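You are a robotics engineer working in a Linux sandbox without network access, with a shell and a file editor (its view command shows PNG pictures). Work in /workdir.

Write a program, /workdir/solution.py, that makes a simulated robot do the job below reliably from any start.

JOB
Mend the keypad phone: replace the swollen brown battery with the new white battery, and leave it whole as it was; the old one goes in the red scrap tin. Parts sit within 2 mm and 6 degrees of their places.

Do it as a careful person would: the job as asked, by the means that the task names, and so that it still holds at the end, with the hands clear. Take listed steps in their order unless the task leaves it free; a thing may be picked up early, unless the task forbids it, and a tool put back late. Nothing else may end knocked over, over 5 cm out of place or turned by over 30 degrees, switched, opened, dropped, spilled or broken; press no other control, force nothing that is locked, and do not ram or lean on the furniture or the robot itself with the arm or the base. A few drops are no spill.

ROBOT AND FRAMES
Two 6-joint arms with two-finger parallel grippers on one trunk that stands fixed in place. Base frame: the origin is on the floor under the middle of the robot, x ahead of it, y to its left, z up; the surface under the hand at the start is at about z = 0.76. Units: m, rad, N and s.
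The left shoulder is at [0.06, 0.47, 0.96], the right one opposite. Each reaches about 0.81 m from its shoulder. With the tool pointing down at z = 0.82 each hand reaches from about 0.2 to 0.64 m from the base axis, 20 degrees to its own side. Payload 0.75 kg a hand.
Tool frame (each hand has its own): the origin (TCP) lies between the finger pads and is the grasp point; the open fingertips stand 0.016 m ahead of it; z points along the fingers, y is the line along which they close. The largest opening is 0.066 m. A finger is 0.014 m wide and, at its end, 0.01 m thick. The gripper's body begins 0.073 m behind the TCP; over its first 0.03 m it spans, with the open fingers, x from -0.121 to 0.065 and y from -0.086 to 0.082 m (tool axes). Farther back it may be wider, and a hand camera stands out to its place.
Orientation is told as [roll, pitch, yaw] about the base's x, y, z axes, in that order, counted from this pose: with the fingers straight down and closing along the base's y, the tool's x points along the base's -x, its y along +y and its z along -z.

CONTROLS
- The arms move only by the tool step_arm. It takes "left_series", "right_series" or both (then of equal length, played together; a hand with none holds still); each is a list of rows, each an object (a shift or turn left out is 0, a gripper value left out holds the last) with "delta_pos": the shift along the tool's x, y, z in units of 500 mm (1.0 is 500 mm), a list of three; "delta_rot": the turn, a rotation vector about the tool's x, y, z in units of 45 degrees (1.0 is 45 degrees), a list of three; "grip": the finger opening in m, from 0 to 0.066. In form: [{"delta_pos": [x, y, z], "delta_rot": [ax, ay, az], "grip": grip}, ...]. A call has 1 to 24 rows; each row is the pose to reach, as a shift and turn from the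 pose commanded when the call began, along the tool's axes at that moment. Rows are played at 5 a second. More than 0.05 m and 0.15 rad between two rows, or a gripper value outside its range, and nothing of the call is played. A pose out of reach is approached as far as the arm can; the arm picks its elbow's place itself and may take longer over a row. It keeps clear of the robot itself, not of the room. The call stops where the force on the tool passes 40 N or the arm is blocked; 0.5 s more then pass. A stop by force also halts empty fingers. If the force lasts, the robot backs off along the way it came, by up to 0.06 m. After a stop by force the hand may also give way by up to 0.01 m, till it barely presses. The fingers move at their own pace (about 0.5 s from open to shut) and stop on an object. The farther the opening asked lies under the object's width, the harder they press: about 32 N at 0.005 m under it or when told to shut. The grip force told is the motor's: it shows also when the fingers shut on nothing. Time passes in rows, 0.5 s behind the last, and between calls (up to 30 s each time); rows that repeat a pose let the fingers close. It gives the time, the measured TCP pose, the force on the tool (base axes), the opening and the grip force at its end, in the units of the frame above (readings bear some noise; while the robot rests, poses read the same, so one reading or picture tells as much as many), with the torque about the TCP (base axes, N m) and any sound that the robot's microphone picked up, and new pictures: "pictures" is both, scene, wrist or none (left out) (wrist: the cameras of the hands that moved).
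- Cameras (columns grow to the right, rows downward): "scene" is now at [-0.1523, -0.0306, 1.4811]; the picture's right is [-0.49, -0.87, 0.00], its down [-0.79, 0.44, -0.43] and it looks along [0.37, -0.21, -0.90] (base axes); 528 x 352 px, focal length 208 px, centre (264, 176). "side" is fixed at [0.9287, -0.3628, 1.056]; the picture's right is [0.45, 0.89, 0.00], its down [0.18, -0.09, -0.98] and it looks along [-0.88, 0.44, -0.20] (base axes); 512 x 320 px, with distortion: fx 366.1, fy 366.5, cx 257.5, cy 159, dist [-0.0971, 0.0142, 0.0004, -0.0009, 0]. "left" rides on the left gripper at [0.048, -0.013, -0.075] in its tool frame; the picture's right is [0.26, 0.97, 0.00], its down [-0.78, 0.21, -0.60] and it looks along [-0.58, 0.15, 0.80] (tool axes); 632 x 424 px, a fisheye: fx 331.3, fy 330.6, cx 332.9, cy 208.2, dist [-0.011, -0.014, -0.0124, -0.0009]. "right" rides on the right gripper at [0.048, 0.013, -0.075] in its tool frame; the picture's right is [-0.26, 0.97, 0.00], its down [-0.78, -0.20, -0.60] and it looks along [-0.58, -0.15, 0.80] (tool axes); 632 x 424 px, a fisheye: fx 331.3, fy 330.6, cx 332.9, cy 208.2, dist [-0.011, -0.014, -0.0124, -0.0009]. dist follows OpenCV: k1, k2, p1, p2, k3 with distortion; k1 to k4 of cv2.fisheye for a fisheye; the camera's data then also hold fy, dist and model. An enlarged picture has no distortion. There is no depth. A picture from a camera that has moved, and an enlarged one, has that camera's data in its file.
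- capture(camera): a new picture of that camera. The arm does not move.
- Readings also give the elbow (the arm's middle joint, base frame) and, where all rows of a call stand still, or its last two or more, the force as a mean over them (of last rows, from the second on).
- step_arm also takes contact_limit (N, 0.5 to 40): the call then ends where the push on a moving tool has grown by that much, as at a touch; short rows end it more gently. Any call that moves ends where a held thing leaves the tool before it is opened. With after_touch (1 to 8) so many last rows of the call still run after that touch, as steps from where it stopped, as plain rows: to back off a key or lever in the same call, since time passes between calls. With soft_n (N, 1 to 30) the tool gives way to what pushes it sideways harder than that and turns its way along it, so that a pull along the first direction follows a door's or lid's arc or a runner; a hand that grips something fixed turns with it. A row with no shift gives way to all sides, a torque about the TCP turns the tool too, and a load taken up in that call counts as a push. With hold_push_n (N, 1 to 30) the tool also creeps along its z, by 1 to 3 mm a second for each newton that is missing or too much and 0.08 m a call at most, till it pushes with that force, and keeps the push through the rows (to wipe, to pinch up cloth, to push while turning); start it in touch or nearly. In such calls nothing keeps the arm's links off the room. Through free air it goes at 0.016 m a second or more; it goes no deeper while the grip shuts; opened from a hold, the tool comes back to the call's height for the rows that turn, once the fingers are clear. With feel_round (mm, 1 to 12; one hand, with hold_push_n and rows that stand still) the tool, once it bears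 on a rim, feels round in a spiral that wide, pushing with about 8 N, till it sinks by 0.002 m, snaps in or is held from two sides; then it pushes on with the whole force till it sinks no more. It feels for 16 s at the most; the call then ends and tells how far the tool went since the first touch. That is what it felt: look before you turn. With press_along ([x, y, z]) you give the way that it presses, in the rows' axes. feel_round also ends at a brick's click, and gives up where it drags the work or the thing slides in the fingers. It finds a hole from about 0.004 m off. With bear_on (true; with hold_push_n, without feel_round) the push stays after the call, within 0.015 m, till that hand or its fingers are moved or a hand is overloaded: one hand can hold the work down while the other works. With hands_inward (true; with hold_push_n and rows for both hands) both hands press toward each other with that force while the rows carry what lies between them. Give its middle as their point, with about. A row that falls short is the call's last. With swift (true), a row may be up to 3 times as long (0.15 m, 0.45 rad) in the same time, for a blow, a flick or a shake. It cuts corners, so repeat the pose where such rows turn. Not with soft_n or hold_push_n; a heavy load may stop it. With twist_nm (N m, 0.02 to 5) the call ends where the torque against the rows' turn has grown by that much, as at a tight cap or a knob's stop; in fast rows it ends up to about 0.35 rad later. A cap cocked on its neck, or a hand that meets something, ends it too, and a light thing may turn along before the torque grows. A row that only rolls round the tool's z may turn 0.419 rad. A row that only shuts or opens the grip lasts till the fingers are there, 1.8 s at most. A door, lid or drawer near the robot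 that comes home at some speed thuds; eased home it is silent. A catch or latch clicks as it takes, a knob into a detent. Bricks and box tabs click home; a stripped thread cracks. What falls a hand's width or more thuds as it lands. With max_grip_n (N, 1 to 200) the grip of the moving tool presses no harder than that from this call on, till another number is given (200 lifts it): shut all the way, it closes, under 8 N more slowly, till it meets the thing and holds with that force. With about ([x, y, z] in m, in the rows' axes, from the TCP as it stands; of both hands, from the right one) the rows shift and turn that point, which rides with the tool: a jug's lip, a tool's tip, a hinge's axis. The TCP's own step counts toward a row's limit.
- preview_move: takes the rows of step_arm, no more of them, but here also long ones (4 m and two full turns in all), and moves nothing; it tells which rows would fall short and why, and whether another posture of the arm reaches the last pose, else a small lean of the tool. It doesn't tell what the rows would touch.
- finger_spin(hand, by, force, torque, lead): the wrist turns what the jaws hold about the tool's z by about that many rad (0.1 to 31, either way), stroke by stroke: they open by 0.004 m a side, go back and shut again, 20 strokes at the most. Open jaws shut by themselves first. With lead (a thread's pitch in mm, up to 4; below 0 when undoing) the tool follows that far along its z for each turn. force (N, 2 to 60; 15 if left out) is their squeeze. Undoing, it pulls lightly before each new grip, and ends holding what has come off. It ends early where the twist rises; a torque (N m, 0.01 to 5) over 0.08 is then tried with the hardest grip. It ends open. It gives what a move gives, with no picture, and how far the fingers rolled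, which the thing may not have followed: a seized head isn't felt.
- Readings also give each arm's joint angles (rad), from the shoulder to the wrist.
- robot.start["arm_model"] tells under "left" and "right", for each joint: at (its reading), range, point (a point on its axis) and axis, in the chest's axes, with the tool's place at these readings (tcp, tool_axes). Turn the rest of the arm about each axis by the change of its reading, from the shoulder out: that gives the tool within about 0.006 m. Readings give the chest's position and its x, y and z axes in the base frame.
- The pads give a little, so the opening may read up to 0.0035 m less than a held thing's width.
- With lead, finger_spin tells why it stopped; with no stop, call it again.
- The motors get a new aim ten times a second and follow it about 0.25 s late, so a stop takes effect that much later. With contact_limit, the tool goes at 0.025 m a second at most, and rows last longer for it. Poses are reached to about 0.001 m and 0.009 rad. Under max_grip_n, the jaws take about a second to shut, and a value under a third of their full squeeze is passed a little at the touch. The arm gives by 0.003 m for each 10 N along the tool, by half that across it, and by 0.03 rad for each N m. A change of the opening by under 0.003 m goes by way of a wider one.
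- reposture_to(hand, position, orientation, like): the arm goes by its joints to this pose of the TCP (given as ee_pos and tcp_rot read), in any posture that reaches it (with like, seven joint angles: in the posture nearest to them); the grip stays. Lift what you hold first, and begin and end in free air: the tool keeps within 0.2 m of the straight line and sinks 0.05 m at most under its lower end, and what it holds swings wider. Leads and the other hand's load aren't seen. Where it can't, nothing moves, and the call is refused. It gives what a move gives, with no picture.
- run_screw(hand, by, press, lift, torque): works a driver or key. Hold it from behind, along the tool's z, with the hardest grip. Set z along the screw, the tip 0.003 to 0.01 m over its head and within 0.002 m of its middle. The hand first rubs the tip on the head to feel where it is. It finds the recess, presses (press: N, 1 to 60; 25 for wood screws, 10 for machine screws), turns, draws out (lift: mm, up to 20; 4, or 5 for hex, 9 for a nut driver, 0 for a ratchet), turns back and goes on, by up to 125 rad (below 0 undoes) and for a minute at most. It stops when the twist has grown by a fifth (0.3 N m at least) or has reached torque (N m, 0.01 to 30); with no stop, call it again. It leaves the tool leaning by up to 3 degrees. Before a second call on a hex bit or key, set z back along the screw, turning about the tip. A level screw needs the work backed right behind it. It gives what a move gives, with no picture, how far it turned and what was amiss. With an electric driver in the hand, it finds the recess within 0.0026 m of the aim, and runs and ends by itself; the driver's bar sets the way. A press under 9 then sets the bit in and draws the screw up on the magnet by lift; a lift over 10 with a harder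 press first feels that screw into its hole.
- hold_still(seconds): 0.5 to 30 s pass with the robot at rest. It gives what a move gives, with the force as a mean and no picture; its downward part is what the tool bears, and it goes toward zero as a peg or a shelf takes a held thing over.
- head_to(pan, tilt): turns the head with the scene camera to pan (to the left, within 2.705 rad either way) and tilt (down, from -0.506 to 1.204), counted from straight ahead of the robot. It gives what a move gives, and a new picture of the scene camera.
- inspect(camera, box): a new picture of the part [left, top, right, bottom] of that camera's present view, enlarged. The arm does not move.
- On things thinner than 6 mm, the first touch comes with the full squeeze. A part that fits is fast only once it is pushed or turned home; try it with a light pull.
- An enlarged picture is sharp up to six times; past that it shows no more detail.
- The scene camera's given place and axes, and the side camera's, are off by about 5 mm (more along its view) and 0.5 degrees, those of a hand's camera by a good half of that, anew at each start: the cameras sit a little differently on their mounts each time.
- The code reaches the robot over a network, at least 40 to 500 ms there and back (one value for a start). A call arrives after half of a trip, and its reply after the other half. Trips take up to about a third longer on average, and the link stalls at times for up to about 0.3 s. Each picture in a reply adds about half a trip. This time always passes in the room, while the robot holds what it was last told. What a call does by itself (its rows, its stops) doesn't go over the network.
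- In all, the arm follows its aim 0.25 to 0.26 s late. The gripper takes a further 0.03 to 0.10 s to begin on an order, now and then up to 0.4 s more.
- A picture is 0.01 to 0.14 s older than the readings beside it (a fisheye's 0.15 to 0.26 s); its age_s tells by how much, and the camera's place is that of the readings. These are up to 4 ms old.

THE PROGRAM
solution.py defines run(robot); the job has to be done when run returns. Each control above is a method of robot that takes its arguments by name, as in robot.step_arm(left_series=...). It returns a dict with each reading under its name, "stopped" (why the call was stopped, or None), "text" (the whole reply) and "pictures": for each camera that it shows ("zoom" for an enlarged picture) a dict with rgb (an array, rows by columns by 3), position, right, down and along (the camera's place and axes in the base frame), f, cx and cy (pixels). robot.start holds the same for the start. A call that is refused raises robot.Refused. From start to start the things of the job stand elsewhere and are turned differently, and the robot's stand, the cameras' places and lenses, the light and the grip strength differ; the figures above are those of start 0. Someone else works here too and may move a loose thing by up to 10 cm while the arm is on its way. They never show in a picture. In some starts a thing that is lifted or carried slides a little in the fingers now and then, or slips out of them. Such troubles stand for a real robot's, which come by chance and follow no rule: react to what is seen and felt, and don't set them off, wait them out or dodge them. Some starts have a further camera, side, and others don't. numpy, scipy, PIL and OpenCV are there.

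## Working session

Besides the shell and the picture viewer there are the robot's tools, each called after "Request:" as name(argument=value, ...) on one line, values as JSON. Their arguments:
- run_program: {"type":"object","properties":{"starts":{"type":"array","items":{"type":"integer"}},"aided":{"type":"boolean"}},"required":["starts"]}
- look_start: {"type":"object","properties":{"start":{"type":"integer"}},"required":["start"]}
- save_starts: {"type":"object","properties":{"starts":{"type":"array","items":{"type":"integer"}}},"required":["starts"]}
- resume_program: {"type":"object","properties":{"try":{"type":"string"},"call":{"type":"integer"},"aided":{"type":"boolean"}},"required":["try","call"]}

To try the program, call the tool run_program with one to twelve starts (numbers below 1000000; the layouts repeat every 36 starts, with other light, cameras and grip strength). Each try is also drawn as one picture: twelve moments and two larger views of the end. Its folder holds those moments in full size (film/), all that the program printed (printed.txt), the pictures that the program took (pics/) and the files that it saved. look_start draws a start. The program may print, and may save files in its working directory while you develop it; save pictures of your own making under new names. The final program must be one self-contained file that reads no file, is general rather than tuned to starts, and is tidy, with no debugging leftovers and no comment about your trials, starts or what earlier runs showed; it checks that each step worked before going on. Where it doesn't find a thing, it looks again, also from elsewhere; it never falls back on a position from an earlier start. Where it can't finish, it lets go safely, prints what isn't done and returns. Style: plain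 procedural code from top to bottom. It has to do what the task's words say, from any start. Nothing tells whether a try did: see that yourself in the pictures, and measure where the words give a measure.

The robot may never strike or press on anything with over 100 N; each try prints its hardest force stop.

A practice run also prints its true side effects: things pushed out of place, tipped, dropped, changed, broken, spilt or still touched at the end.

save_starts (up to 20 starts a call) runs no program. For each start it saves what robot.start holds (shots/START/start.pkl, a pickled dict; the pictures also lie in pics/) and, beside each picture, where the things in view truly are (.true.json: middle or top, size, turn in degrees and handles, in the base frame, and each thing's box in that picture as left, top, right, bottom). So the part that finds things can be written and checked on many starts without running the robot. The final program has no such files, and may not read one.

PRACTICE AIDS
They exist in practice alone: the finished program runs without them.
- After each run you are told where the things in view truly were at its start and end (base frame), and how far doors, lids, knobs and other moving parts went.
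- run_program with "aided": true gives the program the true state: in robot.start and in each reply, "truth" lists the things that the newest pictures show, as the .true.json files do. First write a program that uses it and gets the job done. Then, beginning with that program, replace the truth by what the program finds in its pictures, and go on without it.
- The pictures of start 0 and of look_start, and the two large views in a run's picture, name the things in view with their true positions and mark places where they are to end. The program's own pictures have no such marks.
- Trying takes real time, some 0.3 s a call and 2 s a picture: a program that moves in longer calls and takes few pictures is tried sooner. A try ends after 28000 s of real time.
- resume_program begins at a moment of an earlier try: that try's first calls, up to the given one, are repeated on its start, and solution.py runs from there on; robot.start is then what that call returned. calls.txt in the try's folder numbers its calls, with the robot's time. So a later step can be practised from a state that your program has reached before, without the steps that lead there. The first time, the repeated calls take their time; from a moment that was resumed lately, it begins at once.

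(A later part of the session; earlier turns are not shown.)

```bash
cd /workdir && ls && cat core.py
```

```text
an4.py
an5.py
an6.py
base.py
cal1.py
cal2.py
cal3.py
core.py
dev.py
e1.py
e10.py
e11.py
e12.py
e13.py
e14.py
e15.py
e16.py
e17.py
e2.py
e3.py
e4.py
e5.py
e6.py
e7.py
e8.py
e9.py
kin.py
lg.py
mont.py
pics
plan1.py
runs
shots
solution.py
start0
tab.py
vis.py
import numpy as np
import cv2

TURNING = [0, 1, 3, 4, 5, 6]
STIFFNESS = np.array([160.0, 200.0, 300.0, 100.0, 100.0, 16.0])
DEAD_BAND = np.array([0.0028, 0.0195, 0.007, 0.004, 0.004, 0.0042])
LEAST_TURN = np.array([0.0006, 0.001, 0.0012, 0.002, 0.002, 0.004])
DOWN = np.diag([-1.0, 1.0, -1.0])
HANDS = {}


def turn(v):
    return cv2.Rodrigues(np.asarray(v, float))[0]


def turn_of(R):
    v = np.array([R[2, 1] - R[1, 2], R[0, 2] - R[2, 0], R[1, 0] - R[0, 1]]) / 2
    s, c = np.linalg.norm(v), (np.trace(R) - 1) / 2
    return v * np.arctan2(s, c) / s if s > 1e-7 else cv2.Rodrigues(R)[0].ravel()


def frame(p=(0, 0, 0), R=None):
    T = np.eye(4)
    T[:3, 3] = p
    if R is not None:
        T[:3, :3] = R
    return T


def inv(T):
    return frame(-T[:3, :3].T @ T[:3, 3], T[:3, :3].T)


def apply(T, P):
    return np.asarray(P) @ T[:3, :3].T + T[:3, 3]


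def upright(R):
    u, _, v = np.linalg.svd(R)
    return u @ v


def read_pose(reply, name):
    roll, pitch, yaw = reply[name + '_tcp_rot']
    return frame(reply[name + '_ee_pos'], turn([0, 0, yaw]) @ turn([0, pitch, 0]) @ turn([roll, 0, 0]) @ DOWN)


def camera_pose(pic):
    return frame(pic['position'], upright(np.array([pic['right'], pic['down'], pic['along']]).T))


def forward(hand, q):
    R, t, axes, points = np.eye(3), np.zeros(3), [], []
    for axis, point, angle in zip(hand['axes'], hand['points'], q - hand['zero']):
        axes.append(R @ axis)
        points.append(R @ point + t)
        step = turn(axis * angle)
        t = t + R @ (point - step @ point)
        R = R @ step
    T = frame(t, R) @ hand['tool']
    axes = np.array(axes)
    return T, np.vstack([np.cross(axes, T[:3, 3] - np.array(points)).T, axes.T])


def gap(A, B):
    return np.r_[B[:3, 3] - A[:3, 3], turn_of(B[:3, :3] @ A[:3, :3].T)]


def joints_for(hand, T, q):
    q = np.array(q, float)
    for _ in range(40):
        now, J = forward(hand, q)
        e = gap(now, T)
        if np.abs(e).max() < 2e-5:
            break
        d = J.T @ np.linalg.solve(J @ J.T + 1e-5 * np.eye(6), e)
        q = np.clip(q + d * min(1, 0.4 / np.abs(d).max()), hand['limits'][:, 0], hand['limits'][:, 1])
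    return q


def note(reply):
    for name, hand in HANDS.items():
        hand['q'] = np.array(reply[name + '_joint angles'])[TURNING]
        hand['pose'] = forward(hand, hand['q'])[0]
        hand['opening'] = reply[name + '_opening']
        hand['force'] = np.array(reply[name + '_contact_force'])
    return reply


def set_up(robot):
    start = robot.start
    chest = frame(start['chest position'], upright(np.array(start['chest axes']).T))
    for name in ('left', 'right'):
        m = start['arm_model'][name]
        axes = np.array(m['axis'])[TURNING] @ chest[:3, :3].T
        hand = dict(name=name, zero=np.array(m['at'])[TURNING], limits=np.array(m['range'])[TURNING],
                    axes=axes / np.linalg.norm(axes, axis=1)[:, None], points=apply(chest, m['point'])[TURNING],
                    tool=chest @ frame(m['tcp'], upright(np.array(m['tool_axes']).T)),
                    bias=np.array([0, -0.012, 0.005, 0, -0.003, 0]))
        hand['aim'] = hand['tool']
        hand['mount'] = inv(hand['tool']) @ camera_pose(start['pictures'][name])
        hand['eye'] = hand['mount']
        HANDS[name] = hand
    note(start)


def play(robot, hand, aims, grip=None, **options):
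    """Sends the poses as rows; tells why the call stopped, if it did."""
    for first in range(0, len(aims), 24):
        part = aims[first:first + 24]
        rows = []
        for T in part:
            d = inv(hand['aim']) @ T
            row = {'delta_pos': (d[:3, 3] / 0.5).tolist(), 'delta_rot': (turn_of(d[:3, :3]) / (np.pi / 4)).tolist()}
            if grip is not None:
                row['grip'] = float(grip)
            rows.append(row)
        reply = note(robot.step_arm(**{hand['name'] + '_series': rows}, **options))
        hand['aim'] = part[-1]
        if reply['stopped']:
            hand['aim'] = hand['pose']
            break
    return reply


def between(A, B, u):
    e = gap(A, B) * u
    return frame(A[:3, 3] + e[:3], turn(e[3:]) @ A[:3, :3])


def spaced(start, aims):
    out = []
    for T in aims:
        e = gap(start, T)
        n = int(max(np.linalg.norm(e[:3]) / 0.045, np.linalg.norm(e[3:]) / 0.14)) + 1
        out += [between(start, T, (k + 1) / n) for k in range(n)]
        start = T
    return out


def move(robot, hand, goal, step=0.025, grip=None, learn=True, **options):
    """A straight move, each joint aimed beyond its goal by the lag of its friction, then eased."""
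    start, q = hand['pose'], hand['q']
    e = gap(start, goal)
    n = int(max(np.linalg.norm(e[:3]) / step, np.linalg.norm(e[3:]) / min(0.12, step * 6))) + 1
    aims = []
    for k in range(n):
        last, q = q, joints_for(hand, between(start, goal, (k + 1) / n), q)
        way = np.sign(q - last) * (np.abs(q - last) * n > LEAST_TURN)
        aims.append(forward(hand, q + hand['bias'] + DEAD_BAND * way)[0])
    before = hand['q']
    reply = play(robot, hand, spaced(hand['aim'], aims + [aims[-1]] * 2 + [forward(hand, q + hand['bias'])[0]]), grip, **options)
    if learn and not reply['stopped']:
        sure = np.abs(q - before) > 2 * LEAST_TURN
        hand['bias'] = hand['bias'] + 0.4 * sure * np.clip(q - hand['q'], -0.02, 0.02)
    return reply


def settle(robot, hand, goal, within=0.0006, tries=5, **options):
    for _ in range(tries):
        move(robot, hand, goal, **options)
        e = gap(hand['pose'], goal)
        if np.linalg.norm(e[:3]) < within and np.linalg.norm(e[3:]) < 12 * within:
            return True
    return False


def set_grip(robot, hand, opening, **options):
    return play(robot, hand, [hand['aim']] * 3, opening, **options)


def pixels(pic, P):
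    x, y, z = P[..., 0], P[..., 1], P[..., 2]
    if pic.get('model') == 'fisheye':
        r = np.hypot(x, y) + 1e-12
        t = np.arctan2(r, z)
        k, s = pic['dist'], t * t
        g = t * (1 + s * (k[0] + s * (k[1] + s * (k[2] + s * k[3])))) / r
    else:
        g = 1 / np.maximum(z, 1e-4)
    return np.stack([pic['cx'] + pic['f'] * x * g, pic['cy'] + pic.get('fy', pic['f']) * y * g], -1)


def sample(img, uv):
    uv = uv.astype(np.float32)
    return cv2.remap(img, uv[..., 0], uv[..., 1], cv2.INTER_LINEAR, borderMode=cv2.BORDER_REPLICATE)


def find_edges(pic, img, P, T, reach):
    uv = pixels(pic, P)
    t = pixels(pic, P + 1e-4 * T) - uv
    t /= np.linalg.norm(t, axis=1, keepdims=True) + 1e-12
    n = np.stack([t[:, 1], -t[:, 0]], 1)
    s = np.arange(-reach - 1, reach + 1.01, 0.5)
    prof = sum(sample(img, uv[:, None] + s[None, :, None] * n[:, None] + a * t[:, None]) for a in (-1.5, 0, 1.5)) / 3
    g = np.linalg.norm(np.atleast_3d(prof[:, 2:] - prof[:, :-2]), axis=2)
    s = s[1:-1]
    k = np.clip(np.argmax(g * np.exp(-0.5 * (s / reach) ** 2), 1), 1, len(s) - 2)
    i = np.arange(len(k))
    a, b, c = g[i, k - 1], g[i, k], g[i, k + 1]
    d = s[k] + 0.5 * np.clip(0.5 * (a - c) / np.minimum(a - 2 * b + c, -1e-6), -1, 1)
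    H, W = img.shape[:2]
    ok = (uv[:, 0] > 3) & (uv[:, 0] < W - 4) & (uv[:, 1] > 3) & (uv[:, 1] < H - 4)
    return uv + d[:, None] * n, n, b * ok


def solve(res, x, x0, sigma, soft, rounds=4):
    x, sigma = np.array(x, float), np.asarray(sigma, float)
    for _ in range(rounds):
        r = res(x)
        J = np.stack([(res(x + 1e-6 * e) - r) / 1e-6 for e in np.eye(len(x))], 1) * sigma
        w = 1 / (1 + (r / soft) ** 2) / soft ** 2
        H = J.T @ (J * w[:, None]) + np.eye(len(x))
        x = x - sigma * np.linalg.solve(H, J.T @ (w * r) + (x - x0) / sigma)
    return x, res(x), sigma * np.sqrt(np.diag(np.linalg.inv(H)))


def segments(S, n=12):
    u = np.linspace(0.08, 0.92, n)[:, None]
    S = np.array(S, float)
    return (np.vstack([a + u * (b - a) for a, b in S]),
            np.vstack([0 * u + (b - a) / np.linalg.norm(b - a) for a, b in S]))


def fit_outline(pic, img, outline, T, reaches, sigma=(0.01, 0.03)):
    """Refines the pose T (in the camera's frame) of a thing whose edges outline(eye) gives."""
    for reach in reaches:
        P, D = outline(inv(T)[:3, 3])
        found, n, strength = find_edges(pic, img, apply(T, P), D @ T[:3, :3].T, reach)
        w = np.minimum(strength / 6, 1)
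        x, r, sd = solve(lambda x: ((pixels(pic, apply(T @ frame(x[:3], turn(x[3:])), P)) - found) * n).sum(1) * w,
                         np.zeros(6), 0, np.repeat(sigma, 3), reach / 4, 3)
        T = T @ frame(x[:3], turn(x[3:]))
    return T, np.mean((np.abs(r) < 0.7) & (w > 0.5))


TIP = np.array([0.0035, 0, 0.016])


def finger_edges(opening):
    S = []
    for s, (back, top, out) in ((-1, (0.105, 0.2105, 0.380)), (1, (0.095, 0.185, 0.458))):
        a, b = TIP + [0.005, s * (opening / 2 - 0.0001), 0], TIP + [-0.005, s * (opening / 2 - 0.0001), 0]
        c = a + [0, s * 0.0017, 0]
        S += [(a, b), (b, b + 0.015 * np.array([-0.366, s * back, -1])), (c, c + 0.012 * np.array([top, s * out, -1]))]
    return segments(S, 14)


def zoom(robot, hand, P, margin=12):
    """An enlarged hand picture that holds the points P (tool frame)."""
    lens = robot.start['pictures'][hand['name']]
    uv = pixels(lens, apply(inv(hand['eye']), P))
    H, W = lens['rgb'].shape[:2]
    lo, hi = np.maximum(uv.min(0) - margin, 0), np.minimum(uv.max(0) + margin, [W, H])
    return robot.inspect(camera=hand['name'], box=[int(v) for v in (*lo, *hi)])['pictures']['zoom']


def smooth(pic, s=0.8):
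    return cv2.GaussianBlur(pic['rgb'].astype(np.float32), (0, 0), s)


def find_camera(robot, hand):
    P, D = finger_edges(0.066)
    pic = zoom(robot, hand, P, 25)
    T = inv(hand['mount'])
    img = smooth(pic, 2.0)
    gx, gy = cv2.Sobel(img, -1, 1, 0) / 8, cv2.Sobel(img, -1, 0, 1) / 8
    r = np.arange(-0.008, 0.0081, 0.0006)
    shifts = np.stack(np.meshgrid(r, r, r), -1).reshape(-1, 3)
    t = pixels(pic, apply(T, P + 1e-4 * D)) - pixels(pic, apply(T, P))
    t /= np.linalg.norm(t, axis=1, keepdims=True)
    uv = pixels(pic, apply(T, P[None] + shifts[:, None]))
    score = np.minimum(np.linalg.norm(sample(gx, uv) * t[:, 1, None] - sample(gy, uv) * t[:, 0, None], axis=2), 4).mean(1)
    T, good = fit_outline(pic, smooth(pic), lambda eye: (P, D), T @ frame(shifts[score.argmax()]), (5, 3, 2), (0.003, 0.0003))
    hand['eye'] = inv(T)
    print('eye', hand['name'], np.round(gap(hand['mount'], hand['eye']) * 1000, 2), good)


def ring(length, width, radius, n=10):
    P, N = [], []
    for k, (sx, sy) in enumerate(((1, 1), (-1, 1), (-1, -1), (1, -1))):
        c = np.array([sx * (length / 2 - radius), sy * (width / 2 - radius)])
        for a in (k + np.array([0.2, 0.5, 0.8])) * np.pi / 2:
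            N.append([np.cos(a), np.sin(a)])
            P.append(c + radius * np.array(N[-1]))
        m = n * 3 // 2 if k % 2 == 0 else n
        for u in (np.arange(m) + 0.5) / m:
            N.append([np.cos((k + 1) * np.pi / 2), np.sin((k + 1) * np.pi / 2)])
            P.append(c + (c * ([-1, 1] if k % 2 == 0 else [1, -1]) - c) * u + radius * np.array(N[-1]))
    return np.array(P), np.array(N)


def slab_outline(size, eye):
    length, width, radius, bevel, height = size
    P, N = ring(length, width, radius)
    side = ((eye[:2] - P) * N).sum(1)
    sloped = side + eye[2] + bevel > 0
    z = np.where(side > 0, -height, np.where(sloped, -bevel, 0))
    return np.c_[P - N * np.where(sloped, 0, bevel)[:, None], z], np.c_[-N[:, 1], N[:, 0], 0 * z]


COVER = (0.0786, 0.05, 0.0063, 0.0004, 0.0077)


def tealness(pic):
    f = smooth(pic)
    return np.clip(100 * (f[..., 1] - f[..., 0]) / (f[..., 1] + f[..., 0] + 30), 0, 25)


def corners(length, width):
    return np.array([[sx * length / 2, sy * width / 2, 0] for sx in (-1, 1) for sy in (-1, 1)])


def see_cover(robot, hand, guess, reaches=(100, 60, 30, 15, 8, 4, 3)):
    local = inv(hand['pose']) @ guess
    pic = zoom(robot, hand, apply(local, corners(0.10, 0.07)))
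    T, good = fit_outline(pic, tealness(pic), lambda eye: slab_outline(COVER, eye), inv(hand['eye']) @ local, reaches)
    return hand['pose'] @ hand['eye'] @ T, good


def pushing(hand, pose, force, at=TIP):
    """The aim with which the hand, at this pose, presses with this force at a point of the tool."""
    q = joints_for(hand, pose, hand['q'])
    J = forward(hand, q)[1]
    torque = J.T @ np.r_[force, np.cross(pose[:3, :3] @ at, force)]
    return forward(hand, q + hand['bias'] + torque / STIFFNESS + DEAD_BAND * np.clip(torque / STIFFNESS / DEAD_BAND, -1, 1))[0]


def hand_balls(opening):
    """The hand as balls (x, y, z, radius) in the tool's frame."""
    B = []
    for s in (-1, 1):
        y = opening / 2
        B += [(0.0035, s * (y + 0.002), 0.011, 0.005), (0.003, s * (y + 0.006), 0.0, 0.009), (0.002, s * (y + 0.011), -0.014, 0.015)]
        B += [(x, s * (y + 0.016), z, 0.016) for x in (-0.014, 0.015) for z in (-0.034, -0.052)]
    B += [(0, y, -0.085, 0.023) for y in np.linspace(-0.064, 0.064, 7)]
    B += [(x, 0, -0.092, 0.02) for x in (-0.028, 0.025)] + [(0.048, y, -0.082, 0.015) for y in (-0.013, 0.013)]
    B += [(x, y, z, 0.021) for x, z in ((-0.103, -0.111), (-0.08, -0.121), (-0.055, -0.122)) for y in (-0.013, 0.013)]
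    B += [(-0.008, 0, z, 0.04) for z in (-0.115, -0.15)] + [(0, 0, -0.195, 0.038)]
    return np.array(B)
```

```bash
cd /workdir && cat dev.py && echo ------- && cat e16.py && echo ------- && cat lg.py vis.py plan1.py tab.py mont.py && python3 tab.py
```

```text
import pickle
np.set_printoptions(suppress=True, linewidth=200, precision=2)
LOG=[]
class Rec:
    def __init__(s,robot): s.r=robot; s.start=robot.start; s.Refused=robot.Refused; LOG.append(('start',{},robot.start,{})); s.truth={t['name']:t for t in robot.start.get('truth',[])}
    def __getattr__(s,n):
        f=getattr(s.r,n)
        def g(**k):
            c={h:dict(v) for h,v in HANDS.items()}
            o=f(**k); LOG.append((n,k,o,c))
            s.truth.update({t['name']:t for t in o.get('truth',[])})
            x=extra(o)
            if x and n!='inspect': print('   call',len(LOG)-1,n,x)
            return o
        return g
def dump(): pickle.dump(LOG,open('log.pkl','wb'))
KEEP=('clock','left_','right_','chest','head pan','left joints allow','right joints allow')
def extra(r): return ' | '.join(l for l in r['text'].split('\n') if not l.startswith(KEEP))
def true_frame(robot,name,z):
    t=robot.truth[name]; return frame([*t['centre'][:2],z],turn([0,0,np.radians(t['yaw']+90)]))
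def mm(T): return np.r_[T[:3,3]*1000,np.degrees(turn_of(T[:3,:3]))]
def tip_pose(T,p,pitch=0,yaw=0): return T@frame(p,turn([0,0,yaw])@turn([0,pitch,0])@DOWN)@frame(-TIP)
def tip_in(hand,T): return mm(inv(T)@hand['pose']@frame(TIP,DOWN))
def tr(robot,*names):
    for n in names:
        t=robot.truth.get(n)
        if t: print('      truth',n,t['centre'],t['yaw'],t['tilt'],t['foot_top_z'],t['size'])
def side(robot,P,half=40,cam='side'):
    p=robot.start['pictures'][cam] if cam in robot.start['pictures'] else robot.capture(camera=cam)['pictures'][cam]
    u,v=pixels(p,apply(inv(camera_pose(p)),P)); H,W=p['rgb'].shape[:2]
    return robot.inspect(camera=cam,box=[int(max(0,u-half)),int(max(0,v-half*.62)),int(min(W,u+half)),int(min(H,v+half*.62))])
def leaned(T,p,az,lean,yaw): return T@frame(p,turn(lean*np.array([-np.sin(az),np.cos(az),0]))@turn([0,0,yaw])@DOWN)@frame(-TIP)
def balls(T,op):
    B=hand_balls(op); return np.c_[apply(T,B[:,:3]),B[:,3]]
def clear(A,B): return (np.linalg.norm(A[:,None,:3]-B[None,:,:3],axis=2)-A[:,None,3]-B[None,:,3]).min()
def press(robot,h,P,F,n=6):
    return play(robot,h,spaced(h['aim'],[between(h['aim'],pushing(h,P,np.array(F,float)),u) for u in np.linspace(0,1,n+1)[1:]]))
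-------
def brightness(pic): return np.log(smooth(pic)+12)*40
BATT=(0.053,0.034,0.0008,0.0002,0.0055)
def see_slab(robot,hand,guess,size,reaches=(60,30,15,8,4,3)):
    local = inv(hand['pose']) @ guess
    pic = zoom(robot, hand, apply(local, corners(size[0]+0.02, size[1]+0.02)))
    f=smooth(pic); img=np.clip(100*(f[...,1]-f[...,2])/(f[...,1]+f[...,2]+30),0,12)*2
    T, good = fit_outline(pic, img, lambda eye: slab_outline(size, eye), inv(hand['eye']) @ local, reaches,(0.003,0.003))
    return hand['pose'] @ hand['eye'] @ T, good
def run(robot):
    robot=Rec(robot); set_up(robot)
    L,R=HANDS['left'],HANDS['right']
    C=true_frame(robot,'teal battery cover',0.776)
    move(robot,R,frame([0.33,-0.25,0.95],DOWN))
    find_camera(robot,R)
    az,lean,yaw=np.radians([55,40,45])
    move(robot,L,leaned(C,[0.06,0.02,0.06],az,lean,yaw))
    find_camera(robot,L)
    CL,good=see_cover(robot,L,C)
    settle(robot,L,leaned(CL,[0.058,0.003,0.015],az,lean,yaw),step=0.01,tries=2)
    CL,good=see_cover(robot,L,CL); print('L tip',tip_in(L,CL),good,mm(CL))
    h=R
    move(robot,L,leaned(CL,[0.058,0.003,0.012],az,lean,yaw),step=0.01,grip=0.0)
    move(robot,h,tip_pose(C,[-0.06,-0.03,0.06],-0.5))
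    move(robot,h,tip_pose(C,[-0.02,0,0.04],-0.5))
    for z in (0.02,0.006,-0.0045):
        C,good=see_cover(robot,h,C); print('tip',tip_in(h,C),good,mm(C))
        n=len(LOG); ok=settle(robot,h,tip_pose(C,[0,0,z],-0.5),step=0.01,tries=3); print(ok,len(LOG)-n,h['bias']*1000)
    r=set_grip(robot,h,0.04,max_grip_n=20); print(r['right_opening'],r['right_gripper_force'])
    C,good=see_cover(robot,h,C); print('tip',tip_in(h,C),good,mm(C))
    held=inv(C)@h['pose']
    PL=leaned(CL,[0.058,0.003,0.004],az,lean,yaw)
    move(robot,L,PL,step=0.004,learn=False)
    press(robot,L,PL,[0,0,-5],4); print('L',tip_in(L,CL),L['force'])
    move(robot,R,frame([0,0,0.02])@R['pose'],step=0.002)
    move(robot,R,frame([-0.06,-0.18,0.12])@R['pose'])
    move(robot,L,frame([0,0,0.03])@L['pose'],step=0.01)
    move(robot,R,frame([0.28,-0.36,0.95],DOWN))
    move(robot,L,frame([0,0.03,0.03])@L['pose'],step=0.01,grip=0.05)
    h=L
    move(robot,h,tip_pose(CL,[0,0,0.03],-0.2))
    B=CL@frame([-0.002,0,-0.003])
    for z in (0.015,0.004,-0.0038):
        B,good=see_slab(robot,h,B,BATT); print('tip',tip_in(h,B),good,mm(B))
        settle(robot,h,tip_pose(B,[0,0,z],-0.2),step=0.01,tries=3)
    r=set_grip(robot,h,0.02,max_grip_n=12); print(r['left_opening'],r['left_gripper_force'])
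    B,good=see_slab(robot,h,B,BATT); print('tip',tip_in(h,B),good,mm(B))
    move(robot,h,frame([0,0,0.02])@h['pose'],step=0.003)
    B2,good=see_slab(robot,h,frame([0,0,0.02])@B,BATT); print('tip',tip_in(h,B2),good,mm(B2))
    move(robot,h,frame([0.0,0.1,0.0])@h['pose'])
    move(robot,h,frame([0.0,0.0,-0.026])@h['pose'],step=0.005)
    set_grip(robot,h,0.066)
    move(robot,h,frame([0.0,0.0,0.04])@h['pose'])
    for p,pitch,yaw in (([0,0,0.01],0,0),([0.0,0,0.01],0.3,0),([-0.01,0,0.01],-0.5,0),([0,0,0.01],0.0,np.pi/2),([0,0,0.01],0.0,-np.pi/2),([0,0,0.01],0.5,-np.pi),([0,0,0.01],0,-np.pi)):
        move(robot,L,tip_pose(CL,np.array(p)+[0,0,0.015],pitch,yaw))
        settle(robot,L,tip_pose(CL,p,pitch,yaw),tries=1)
        zoom(robot,L,apply(inv(L['pose'])@CL@frame([0.0187,0,-0.004]),corners(0.116,0.05)))
    N=true_frame(robot,'new white battery',0.766)
    move(robot,L,tip_pose(CL,[0,0,0.06],0,-1.5))
    for yaw in (-np.pi,-np.pi/2):
        move(robot,L,tip_pose(N,[0,0,0.02],0,yaw))
        zoom(robot,L,apply(inv(L['pose'])@N,corners(0.07,0.05)))
    dump()
-------
import pickle,sys,numpy as np
np.set_printoptions(suppress=True, linewidth=220, precision=1)
log=pickle.load(open(sys.argv[1]+'/log.pkl','rb'))
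a=int(sys.argv[2]) if len(sys.argv)>2 else 0; b=int(sys.argv[3]) if len(sys.argv)>3 else 10**6
KEEP=('clock','left_','right_','chest','head pan','left joints allow','right joints allow')
for i,(n,k,o,c) in enumerate(log):
    if not a<=i<=b: continue
    hs=[h for h in ('left','right') if h+'_series' in k or k.get('camera')==h or k.get('hand')==h]
    s='%3d %6.1f %-9s'%(i,o.get('clock',0),n[:9])
    for h in hs:
        if n!='inspect' and h+'_ee_pos' in o: s+=' %s n%d %s F%s op%.1f g%.0f'%(h[0],len(k.get(h+'_series',[])),np.array(o[h+'_ee_pos'])*1000,np.array(o[h+'_contact_force']),o[h+'_opening']*1000,o[h+'_gripper_force'])
    for t in o.get('truth',[]):
        for key,nm in (('keypad','ph'),('cover','cv'),('brown','ob'),('white b','nb')):
            if key in t['name']: s+=' %s(%.0f %.0f %.0f y%.0f t%.0f)'%(nm,*(np.array(t['centre'])*1000),t['yaw'],t['tilt'])
    if n!='inspect' and n!='start': s+=' '+' | '.join(l for l in o['text'].split('\n') if not l.startswith(KEEP))[:200]
    print(s)
import numpy as np, cv2
from scipy.spatial.transform import Rotation as Rot

def pixels(pic, P):
    """Points in the camera's frame -> pixels."""
    x, y, z = P[..., 0], P[..., 1], P[..., 2]
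    if pic.get('model') == 'fisheye':
        r = np.hypot(x, y) + 1e-12
        t = np.arctan2(r, z); k = pic['dist']; s = t * t
        g = t * (1 + s * (k[0] + s * (k[1] + s * (k[2] + s * k[3])))) / r
    else:
        g = 1 / np.maximum(z, 1e-4)
    return np.stack([pic['cx'] + pic['f'] * x * g, pic['cy'] + pic.get('fy', pic['f']) * y * g], -1)

def rays(pic, uv):
    uv = np.asarray(uv, float)
    a = (uv[..., 0] - pic['cx']) / pic['f']; b = (uv[..., 1] - pic['cy']) / pic.get('fy', pic['f'])
    if pic.get('model') == 'fisheye':
        d = np.hypot(a, b) + 1e-12; t = d.copy(); k = pic['dist']
        for _ in range(12):
            s = t * t
            t = np.minimum(d / (1 + s * (k[0] + s * (k[1] + s * (k[2] + s * k[3])))), 1.3)
        v = np.stack([a / d * np.sin(t), b / d * np.sin(t), np.cos(t)], -1)
    else:
        v = np.stack([a, b, np.ones_like(a)], -1)
    return v / np.linalg.norm(v, axis=-1, keepdims=True)

def sample(img, uv):
    return cv2.remap(img, uv[..., 0].astype(np.float32), uv[..., 1].astype(np.float32), cv2.INTER_LINEAR, borderMode=cv2.BORDER_REPLICATE)

def find_edges(pic, img, P, T, reach):
    """Strongest colour step across each model point."""
    uv = pixels(pic, P); t = pixels(pic, P + 1e-4 * T) - uv
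    t /= np.linalg.norm(t, axis=1, keepdims=True) + 1e-12
    n = np.stack([t[:, 1], -t[:, 0]], 1)
    s = np.arange(-reach - 1, reach + 1.01, 0.5)
    prof = sum(sample(img, uv[:, None] + s[None, :, None] * n[:, None] + a * t[:, None]) for a in (-1.5, 0, 1.5)) / 3
    g = np.linalg.norm(prof[:, 2:] - prof[:, :-2], axis=2); s = s[1:-1]
    k = np.clip(np.argmax(g * np.exp(-0.5 * (s / reach) ** 2), 1), 1, len(s) - 2); i = np.arange(len(k))
    a, b, c = g[i, k - 1], g[i, k], g[i, k + 1]
    d = s[k] + 0.5 * np.clip(0.5 * (a - c) / np.minimum(a - 2 * b + c, -1e-6), -1, 1)
    H, W = img.shape[:2]
    ok = (uv[:, 0] > 3) & (uv[:, 0] < W - 4) & (uv[:, 1] > 3) & (uv[:, 1] < H - 4)
    return uv + d[:, None] * n, n, b * ok
def segs(S, n=12, lo=0.08, hi=0.92):
    P = []; T = []
    for a, b in S:
        a = np.array(a); b = np.array(b)
        for u in np.linspace(lo, hi, n): P.append(a + u * (b - a)); T.append((b - a) / np.linalg.norm(b - a))
    return np.array(P), np.array(T)
MOUNT = {'left': (Rot.from_rotvec([-0.5442, -0.4182, 1.2642]).as_matrix(), np.array([0.048, -0.0128, -0.075])),
         'right': (Rot.from_rotvec([-0.4483, -0.5824, 1.7593]).as_matrix(), np.array([0.048, 0.0128, -0.075]))}

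def solve(res, x, x0, sigma, soft, rounds=4):
    """Robust least squares, held near x0 by sigma."""
    x = np.array(x, float); sigma = np.asarray(sigma, float)
    for _ in range(rounds):
        r = res(x)
        Jm = np.stack([(res(x + 1e-6 * e) - r) / 1e-6 for e in np.eye(len(x))], 1) * sigma
        w = 1 / (1 + (r / soft) ** 2) / soft ** 2
        H = Jm.T @ (Jm * w[:, None]) + np.eye(len(x))
        x = x - sigma * np.linalg.solve(H, Jm.T @ (w * r) + (x - x0) / sigma)
    return x, res(x), sigma * np.sqrt(np.diag(np.linalg.inv(H)))
from core import *
import pickle,sys
np.set_printoptions(suppress=True, linewidth=200, precision=3)
class Rb: pass
rb=Rb(); rb.start=pickle.load(open('runs/011_start0/log.pkl','rb'))[0][2]; set_up(rb)
SH={'left':np.array([.06,.47,.96]),'right':np.array([.06,-.47,.96])}
def balls(T,op):
    B=hand_balls(op); return np.c_[apply(T,B[:,:3]),B[:,3]]
def clear(A,B): return (np.linalg.norm(A[:,None,:3]-B[None,:,:3],axis=2)-A[:,None,3]-B[None,:,3]).min()
def leaned(p,az,lean,yaw): return frame(p,turn(lean*np.array([-np.sin(az),np.cos(az),0]))@turn([0,0,yaw])@DOWN)@frame(-TIP)
def reach(h,T): return np.linalg.norm(apply(T,[0,0,-0.2])-SH[h])
if __name__=='__main__':
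  for pitch,yaw0 in ((0,0),(-0.25,0),(-0.5,0),(0,np.pi),(0.25,np.pi)):
    A=frame([0,0,-0.005],turn([0,0,yaw0])@turn([0,pitch,0])@DOWN)@frame(-TIP)
    BA=np.vstack([balls(frame([0,0,dz])@A,0.066) for dz in (0,0.02)])
    print('pitch',pitch,'yaw',yaw0)
    for az in np.radians([0,30,60,75,90,105,120,135]):
        best=[]
        for lean in np.radians([20,30,40,50,60]):
            b=(-1,0)
            for yaw in np.radians(np.arange(-180,180,15)):
                B=balls(leaned([0.066,0.005,0],az,lean,yaw),0)
                low=(B[:,2]-B[:,3])[B[:,3]>0.0151].min(); low=min(low,(B[:,2]-B[:,3])[np.isclose(hand_balls(0)[:,0],0.048)].min())
                if low>0.008: b=max(b,(clear(BA,B),np.degrees(yaw)))
            best.append('%4d@%4d'%(b[0]*1000,b[1]))
        print('  az',round(np.degrees(az)),best)
import json,glob,pickle
for s in range(36):
    T={}
    for f in glob.glob(f'shots/{s}/pics/*.true.json'):
        for t in json.load(open(f))['things']: T[t['name']]=t
    st=pickle.load(open(f'shots/{s}/start.pkl','rb'))
    o=f'{s:2d} '
    for n,k in [('black keypad phone','ph'),('teal battery cover','cv'),('new white battery','nb'),('red scrap tin','tin'),('battery rest','rest'),('charging board','cb')]:
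        t=T.get(n)
        o+= f"{k} {t['centre'][0]:.3f},{t['centre'][1]:+.3f},{t['centre'][2]:.3f} {t['yaw']:+4.0f}| " if t else f'{k} none | '
    print(o, list(st['pictures']).count('side'))
    if s==0: names=set(T)
    if set(T)-names: print('   ',set(T)-names); names|=set(T)
import sys,cv2,numpy as np,glob,os
def mont(files,out,cols=2,scale=1.0):
    ims=[]
    for f in files:
        im=cv2.imread(f) if isinstance(f,str) else f
        if scale!=1: im=cv2.resize(im,None,fx=scale,fy=scale,interpolation=cv2.INTER_AREA if scale<1 else cv2.INTER_CUBIC)
        im=im.copy()
        if isinstance(f,str): cv2.putText(im,os.path.basename(f)[:-4],(3,14),0,0.45,(0,255,255),1)
        ims.append(im)
    H=max(i.shape[0] for i in ims);W=max(i.shape[1] for i in ims)
    rows=(len(ims)+cols-1)//cols
    m=np.zeros((rows*H,cols*W,3),np.uint8)
    for k,i in enumerate(ims): m[k//cols*H:k//cols*H+i.shape[0],k%cols*W:k%cols*W+i.shape[1]]=i
    cv2.imwrite(out,m)
if __name__=='__main__':
    mont(sys.argv[3:],'pics/m.png',int(sys.argv[1]),float(sys.argv[2]))
 0 ph 0.432,-0.051,0.768 -119| cv 0.415,-0.042,0.772 -119| nb 0.302,-0.066,0.763 +111| tin 0.342,-0.183,0.774 -106| rest 0.295,+0.046,0.766  -96| cb 0.550,-0.010,0.763  -86|  1
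 1 ph 0.436,+0.109,0.768 -104| cv 0.418,+0.114,0.772 -104| nb 0.313,-0.134,0.763  +70| tin 0.468,-0.162,0.774 -121| rest 0.484,-0.001,0.766 -107| cb 0.600,-0.060,0.763  -86|  1
 2 ph 0.403,-0.037,0.768  -81| cv 0.385,-0.040,0.772  -81| nb 0.415,+0.163,0.763  +50| tin 0.338,-0.184,0.774 -101| rest 0.310,+0.079,0.766 -105| cb 0.550,-0.010,0.763  -86|  1
    {'soldering iron power button'}
 3 ph 0.476,-0.069,0.768 -125| cv 0.461,-0.058,0.772 -125| nb 0.531,+0.109,0.765  -51| tin 0.384,-0.135,0.774  +55| rest 0.557,+0.046,0.766 -111| cb 0.665,-0.184,0.763 -131|  1
 4 ph 0.426,-0.034,0.768  -89| cv 0.408,-0.035,0.772  -89| nb 0.380,+0.137,0.766  -16| tin 0.393,-0.138,0.774  -97| rest 0.438,+0.132,0.766  -75| cb none |  1
 5 ph 0.424,-0.063,0.768  -96| cv 0.406,-0.061,0.772  -96| nb 0.473,+0.147,0.763 -133| tin 0.477,-0.191,0.774 -106| rest 0.551,-0.015,0.766  -96| cb 0.650,-0.010,0.763  -86|  1
 6 ph 0.365,-0.085,0.768  -86| cv 0.346,-0.087,0.772  -86| nb 0.382,+0.060,0.766  -96| tin 0.357,-0.183,0.774  -86| rest 0.333,+0.084,0.766  -86| cb 0.600,-0.010,0.763  -86|  1
 7 ph 0.409,+0.026,0.768  -45| cv 0.396,+0.013,0.772  -45| nb 0.433,+0.109,0.767   +3| tin 0.463,-0.116,0.774  -86| rest 0.451,+0.151,0.766  -76| cb 0.600,+0.040,0.763  -86|  1
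 8 ph 0.350,-0.011,0.768 -118| cv 0.333,-0.003,0.772 -118| nb 0.491,+0.028,0.763  -53| tin 0.395,-0.135,0.774 -100| rest 0.431,+0.143,0.766  -61| cb 0.600,+0.040,0.763  -86|  1
 9 ph 0.393,-0.058,0.768 -101| cv 0.375,-0.055,0.772 -101| nb 0.433,+0.087,0.766 -147| tin 0.327,-0.176,0.774  -77| rest 0.395,+0.058,0.766  -62| cb 0.550,-0.010,0.763  -86|  1
10 ph 0.341,-0.015,0.768  -70| cv 0.324,-0.022,0.772  -70| nb 0.287,+0.116,0.763 +162| tin 0.458,-0.148,0.774  -97| rest 0.484,+0.060,0.766  -67| cb 0.600,+0.040,0.763  -86|  1
11 ph 0.407,-0.015,0.768  -91| cv 0.388,-0.015,0.772  -91| nb 0.422,+0.146,0.765  +54| tin 0.349,-0.126,0.774 -112| rest 0.448,+0.098,0.766  -66| cb 0.600,+0.040,0.763  -86|  1
12 ph 0.471,-0.179,0.768  -64| cv 0.454,-0.187,0.772  -64| nb 0.436,-0.100,0.763  -38| tin 0.310,-0.144,0.774   -1| rest 0.318,+0.050,0.766  -91| cb 0.600,-0.010,0.763  -86|  1
13 ph 0.504,+0.058,0.768  -91| cv 0.485,+0.059,0.772  -91| nb 0.353,+0.076,0.763 -113| tin 0.439,-0.074,0.774 +166| rest 0.456,+0.162,0.766 -110| cb none |  1
14 ph 0.500,-0.062,0.768 -130| cv 0.486,-0.050,0.772 -130| nb 0.539,+0.120,0.765  +15| tin 0.463,-0.217,0.774 -129| rest 0.558,+0.051,0.766 -134| cb 0.665,-0.184,0.763 -131|  1
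15 ph 0.382,+0.041,0.768  -73| cv 0.364,+0.035,0.772  -73| nb 0.482,+0.009,0.763   -1| tin 0.464,-0.093,0.774  -92| rest 0.420,+0.147,0.766  -76| cb none |  1
16 ph 0.455,-0.020,0.768  -56| cv 0.439,-0.031,0.772  -56| nb 0.349,+0.199,0.763  +77| tin 0.346,-0.158,0.774  -89| rest 0.334,+0.100,0.766  -99| cb 0.600,+0.040,0.763  -86|  1
17 ph 0.462,-0.145,0.768  -82| cv 0.443,-0.148,0.772  -82| nb 0.287,+0.084,0.763  +87| tin 0.271,-0.065,0.774   +3| rest 0.443,+0.000,0.766  -60| cb 0.550,-0.010,0.763  -86|  1
18 ph 0.339,-0.015,0.768  -86| cv 0.320,-0.016,0.772  -86| nb 0.425,+0.170,0.765 -162| tin 0.372,-0.133,0.774  -94| rest 0.429,+0.103,0.766 -113| cb 0.550,+0.040,0.763  -86|  1
19 ph 0.406,+0.013,0.768  -81| cv 0.387,+0.010,0.772  -81| nb 0.317,-0.119,0.763  -37| tin 0.485,-0.092,0.774  -92| rest 0.404,+0.121,0.766 -101| cb 0.600,+0.040,0.763  -86|  1
20 ph 0.326,-0.022,0.768  -96| cv 0.307,-0.020,0.772  -96| nb 0.422,+0.090,0.763 +170| tin 0.365,-0.139,0.774 -107| rest 0.311,+0.128,0.766 -105| cb 0.550,+0.040,0.763  -86|  1
21 ph 0.388,+0.029,0.768  -96| cv 0.370,+0.031,0.772  -96| nb 0.417,+0.122,0.763  -43| tin 0.467,-0.089,0.774  -84| rest 0.538,+0.139,0.766  -63| cb 0.650,+0.090,0.763  -86|  1
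22 ph 0.380,-0.045,0.768 -101| cv 0.362,-0.041,0.772 -101| nb 0.457,+0.056,0.763  +44| tin 0.409,-0.154,0.774  -84| rest 0.298,+0.068,0.766  -70| cb 0.550,-0.010,0.763  -86|  1
23 ph 0.435,-0.102,0.768  -83| cv 0.416,-0.105,0.772  -83| nb 0.323,-0.129,0.763  -77| tin 0.356,-0.223,0.774  -83| rest 0.320,+0.002,0.766 -114| cb 0.550,-0.060,0.763  -86|  1
24 ph 0.396,+0.056,0.768  -94| cv 0.377,+0.057,0.772  -94| nb 0.515,+0.035,0.763 +139| tin 0.428,-0.086,0.774  -69| rest 0.409,+0.168,0.766 -106| cb 0.650,+0.090,0.763  -86|  1
25 ph 0.448,+0.003,0.768 -133| cv 0.435,+0.015,0.772 -133| nb 0.529,+0.103,0.763 -133| tin 0.438,-0.165,0.774 +129| rest 0.540,-0.084,0.766 -131| cb 0.665,-0.184,0.763 -131|  1
26 ph 0.490,-0.049,0.768  -83| cv 0.471,-0.051,0.772  -83| nb 0.302,+0.049,0.771  -95| tin 0.312,-0.099,0.774  +27| rest 0.334,+0.062,0.766  -73| cb none |  1
27 ph 0.452,-0.047,0.768  -91| cv 0.434,-0.046,0.772  -91| nb 0.331,-0.160,0.763  -81| tin 0.477,-0.161,0.774  -61| rest 0.313,+0.052,0.766 -100| cb 0.600,-0.010,0.763  -86|  1
28 ph 0.402,-0.028,0.768  -77| cv 0.384,-0.032,0.772  -77| nb 0.405,+0.074,0.765 +115| tin 0.336,-0.135,0.774  -97| rest 0.348,+0.111,0.766  -91| cb none |  1
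29 ph 0.455,-0.065,0.768  -54| cv 0.440,-0.076,0.772  -54| nb 0.293,+0.034,0.763 -165| tin 0.441,-0.195,0.774  -95| rest 0.394,+0.057,0.766  -89| cb 0.600,-0.010,0.763  -86|  1
30 ph 0.338,-0.027,0.768  -74| cv 0.320,-0.032,0.772  -74| nb 0.385,+0.128,0.765 +164| tin 0.352,-0.137,0.774  -88| rest 0.445,+0.131,0.766 -112| cb 0.600,+0.040,0.763  -86|  1
31 ph 0.412,-0.070,0.768  -83| cv 0.394,-0.072,0.772  -83| nb 0.503,+0.062,0.769  +47| tin 0.491,-0.186,0.774  -80| rest 0.474,+0.090,0.766  -59| cb 0.650,-0.010,0.763  -86|  1
32 ph 0.344,-0.014,0.768 -135| cv 0.331,+0.000,0.772 -135| nb 0.362,+0.187,0.763  -36| tin 0.481,-0.088,0.774  -91| rest 0.488,+0.031,0.766  -58| cb 0.600,+0.040,0.763  -86|  1
33 ph 0.463,-0.058,0.768 -140| cv 0.451,-0.044,0.772 -140| nb 0.492,+0.078,0.763 +145| tin 0.407,-0.167,0.774 -115| rest 0.569,+0.027,0.766 -110| cb none |  1
34 ph 0.346,-0.012,0.768  -66| cv 0.329,-0.019,0.772  -66| nb 0.331,+0.125,0.763 +146| tin 0.393,-0.142,0.774  -99| rest 0.476,+0.038,0.766  -86| cb 0.600,+0.040,0.763  -86|  1
35 ph 0.447,+0.020,0.768  -92| cv 0.429,+0.021,0.772  -92| nb 0.341,+0.126,0.770 +143| tin 0.454,-0.107,0.774  -94| rest 0.377,+0.137,0.766  -80| cb 0.600,+0.040,0.763  -86|  1
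```

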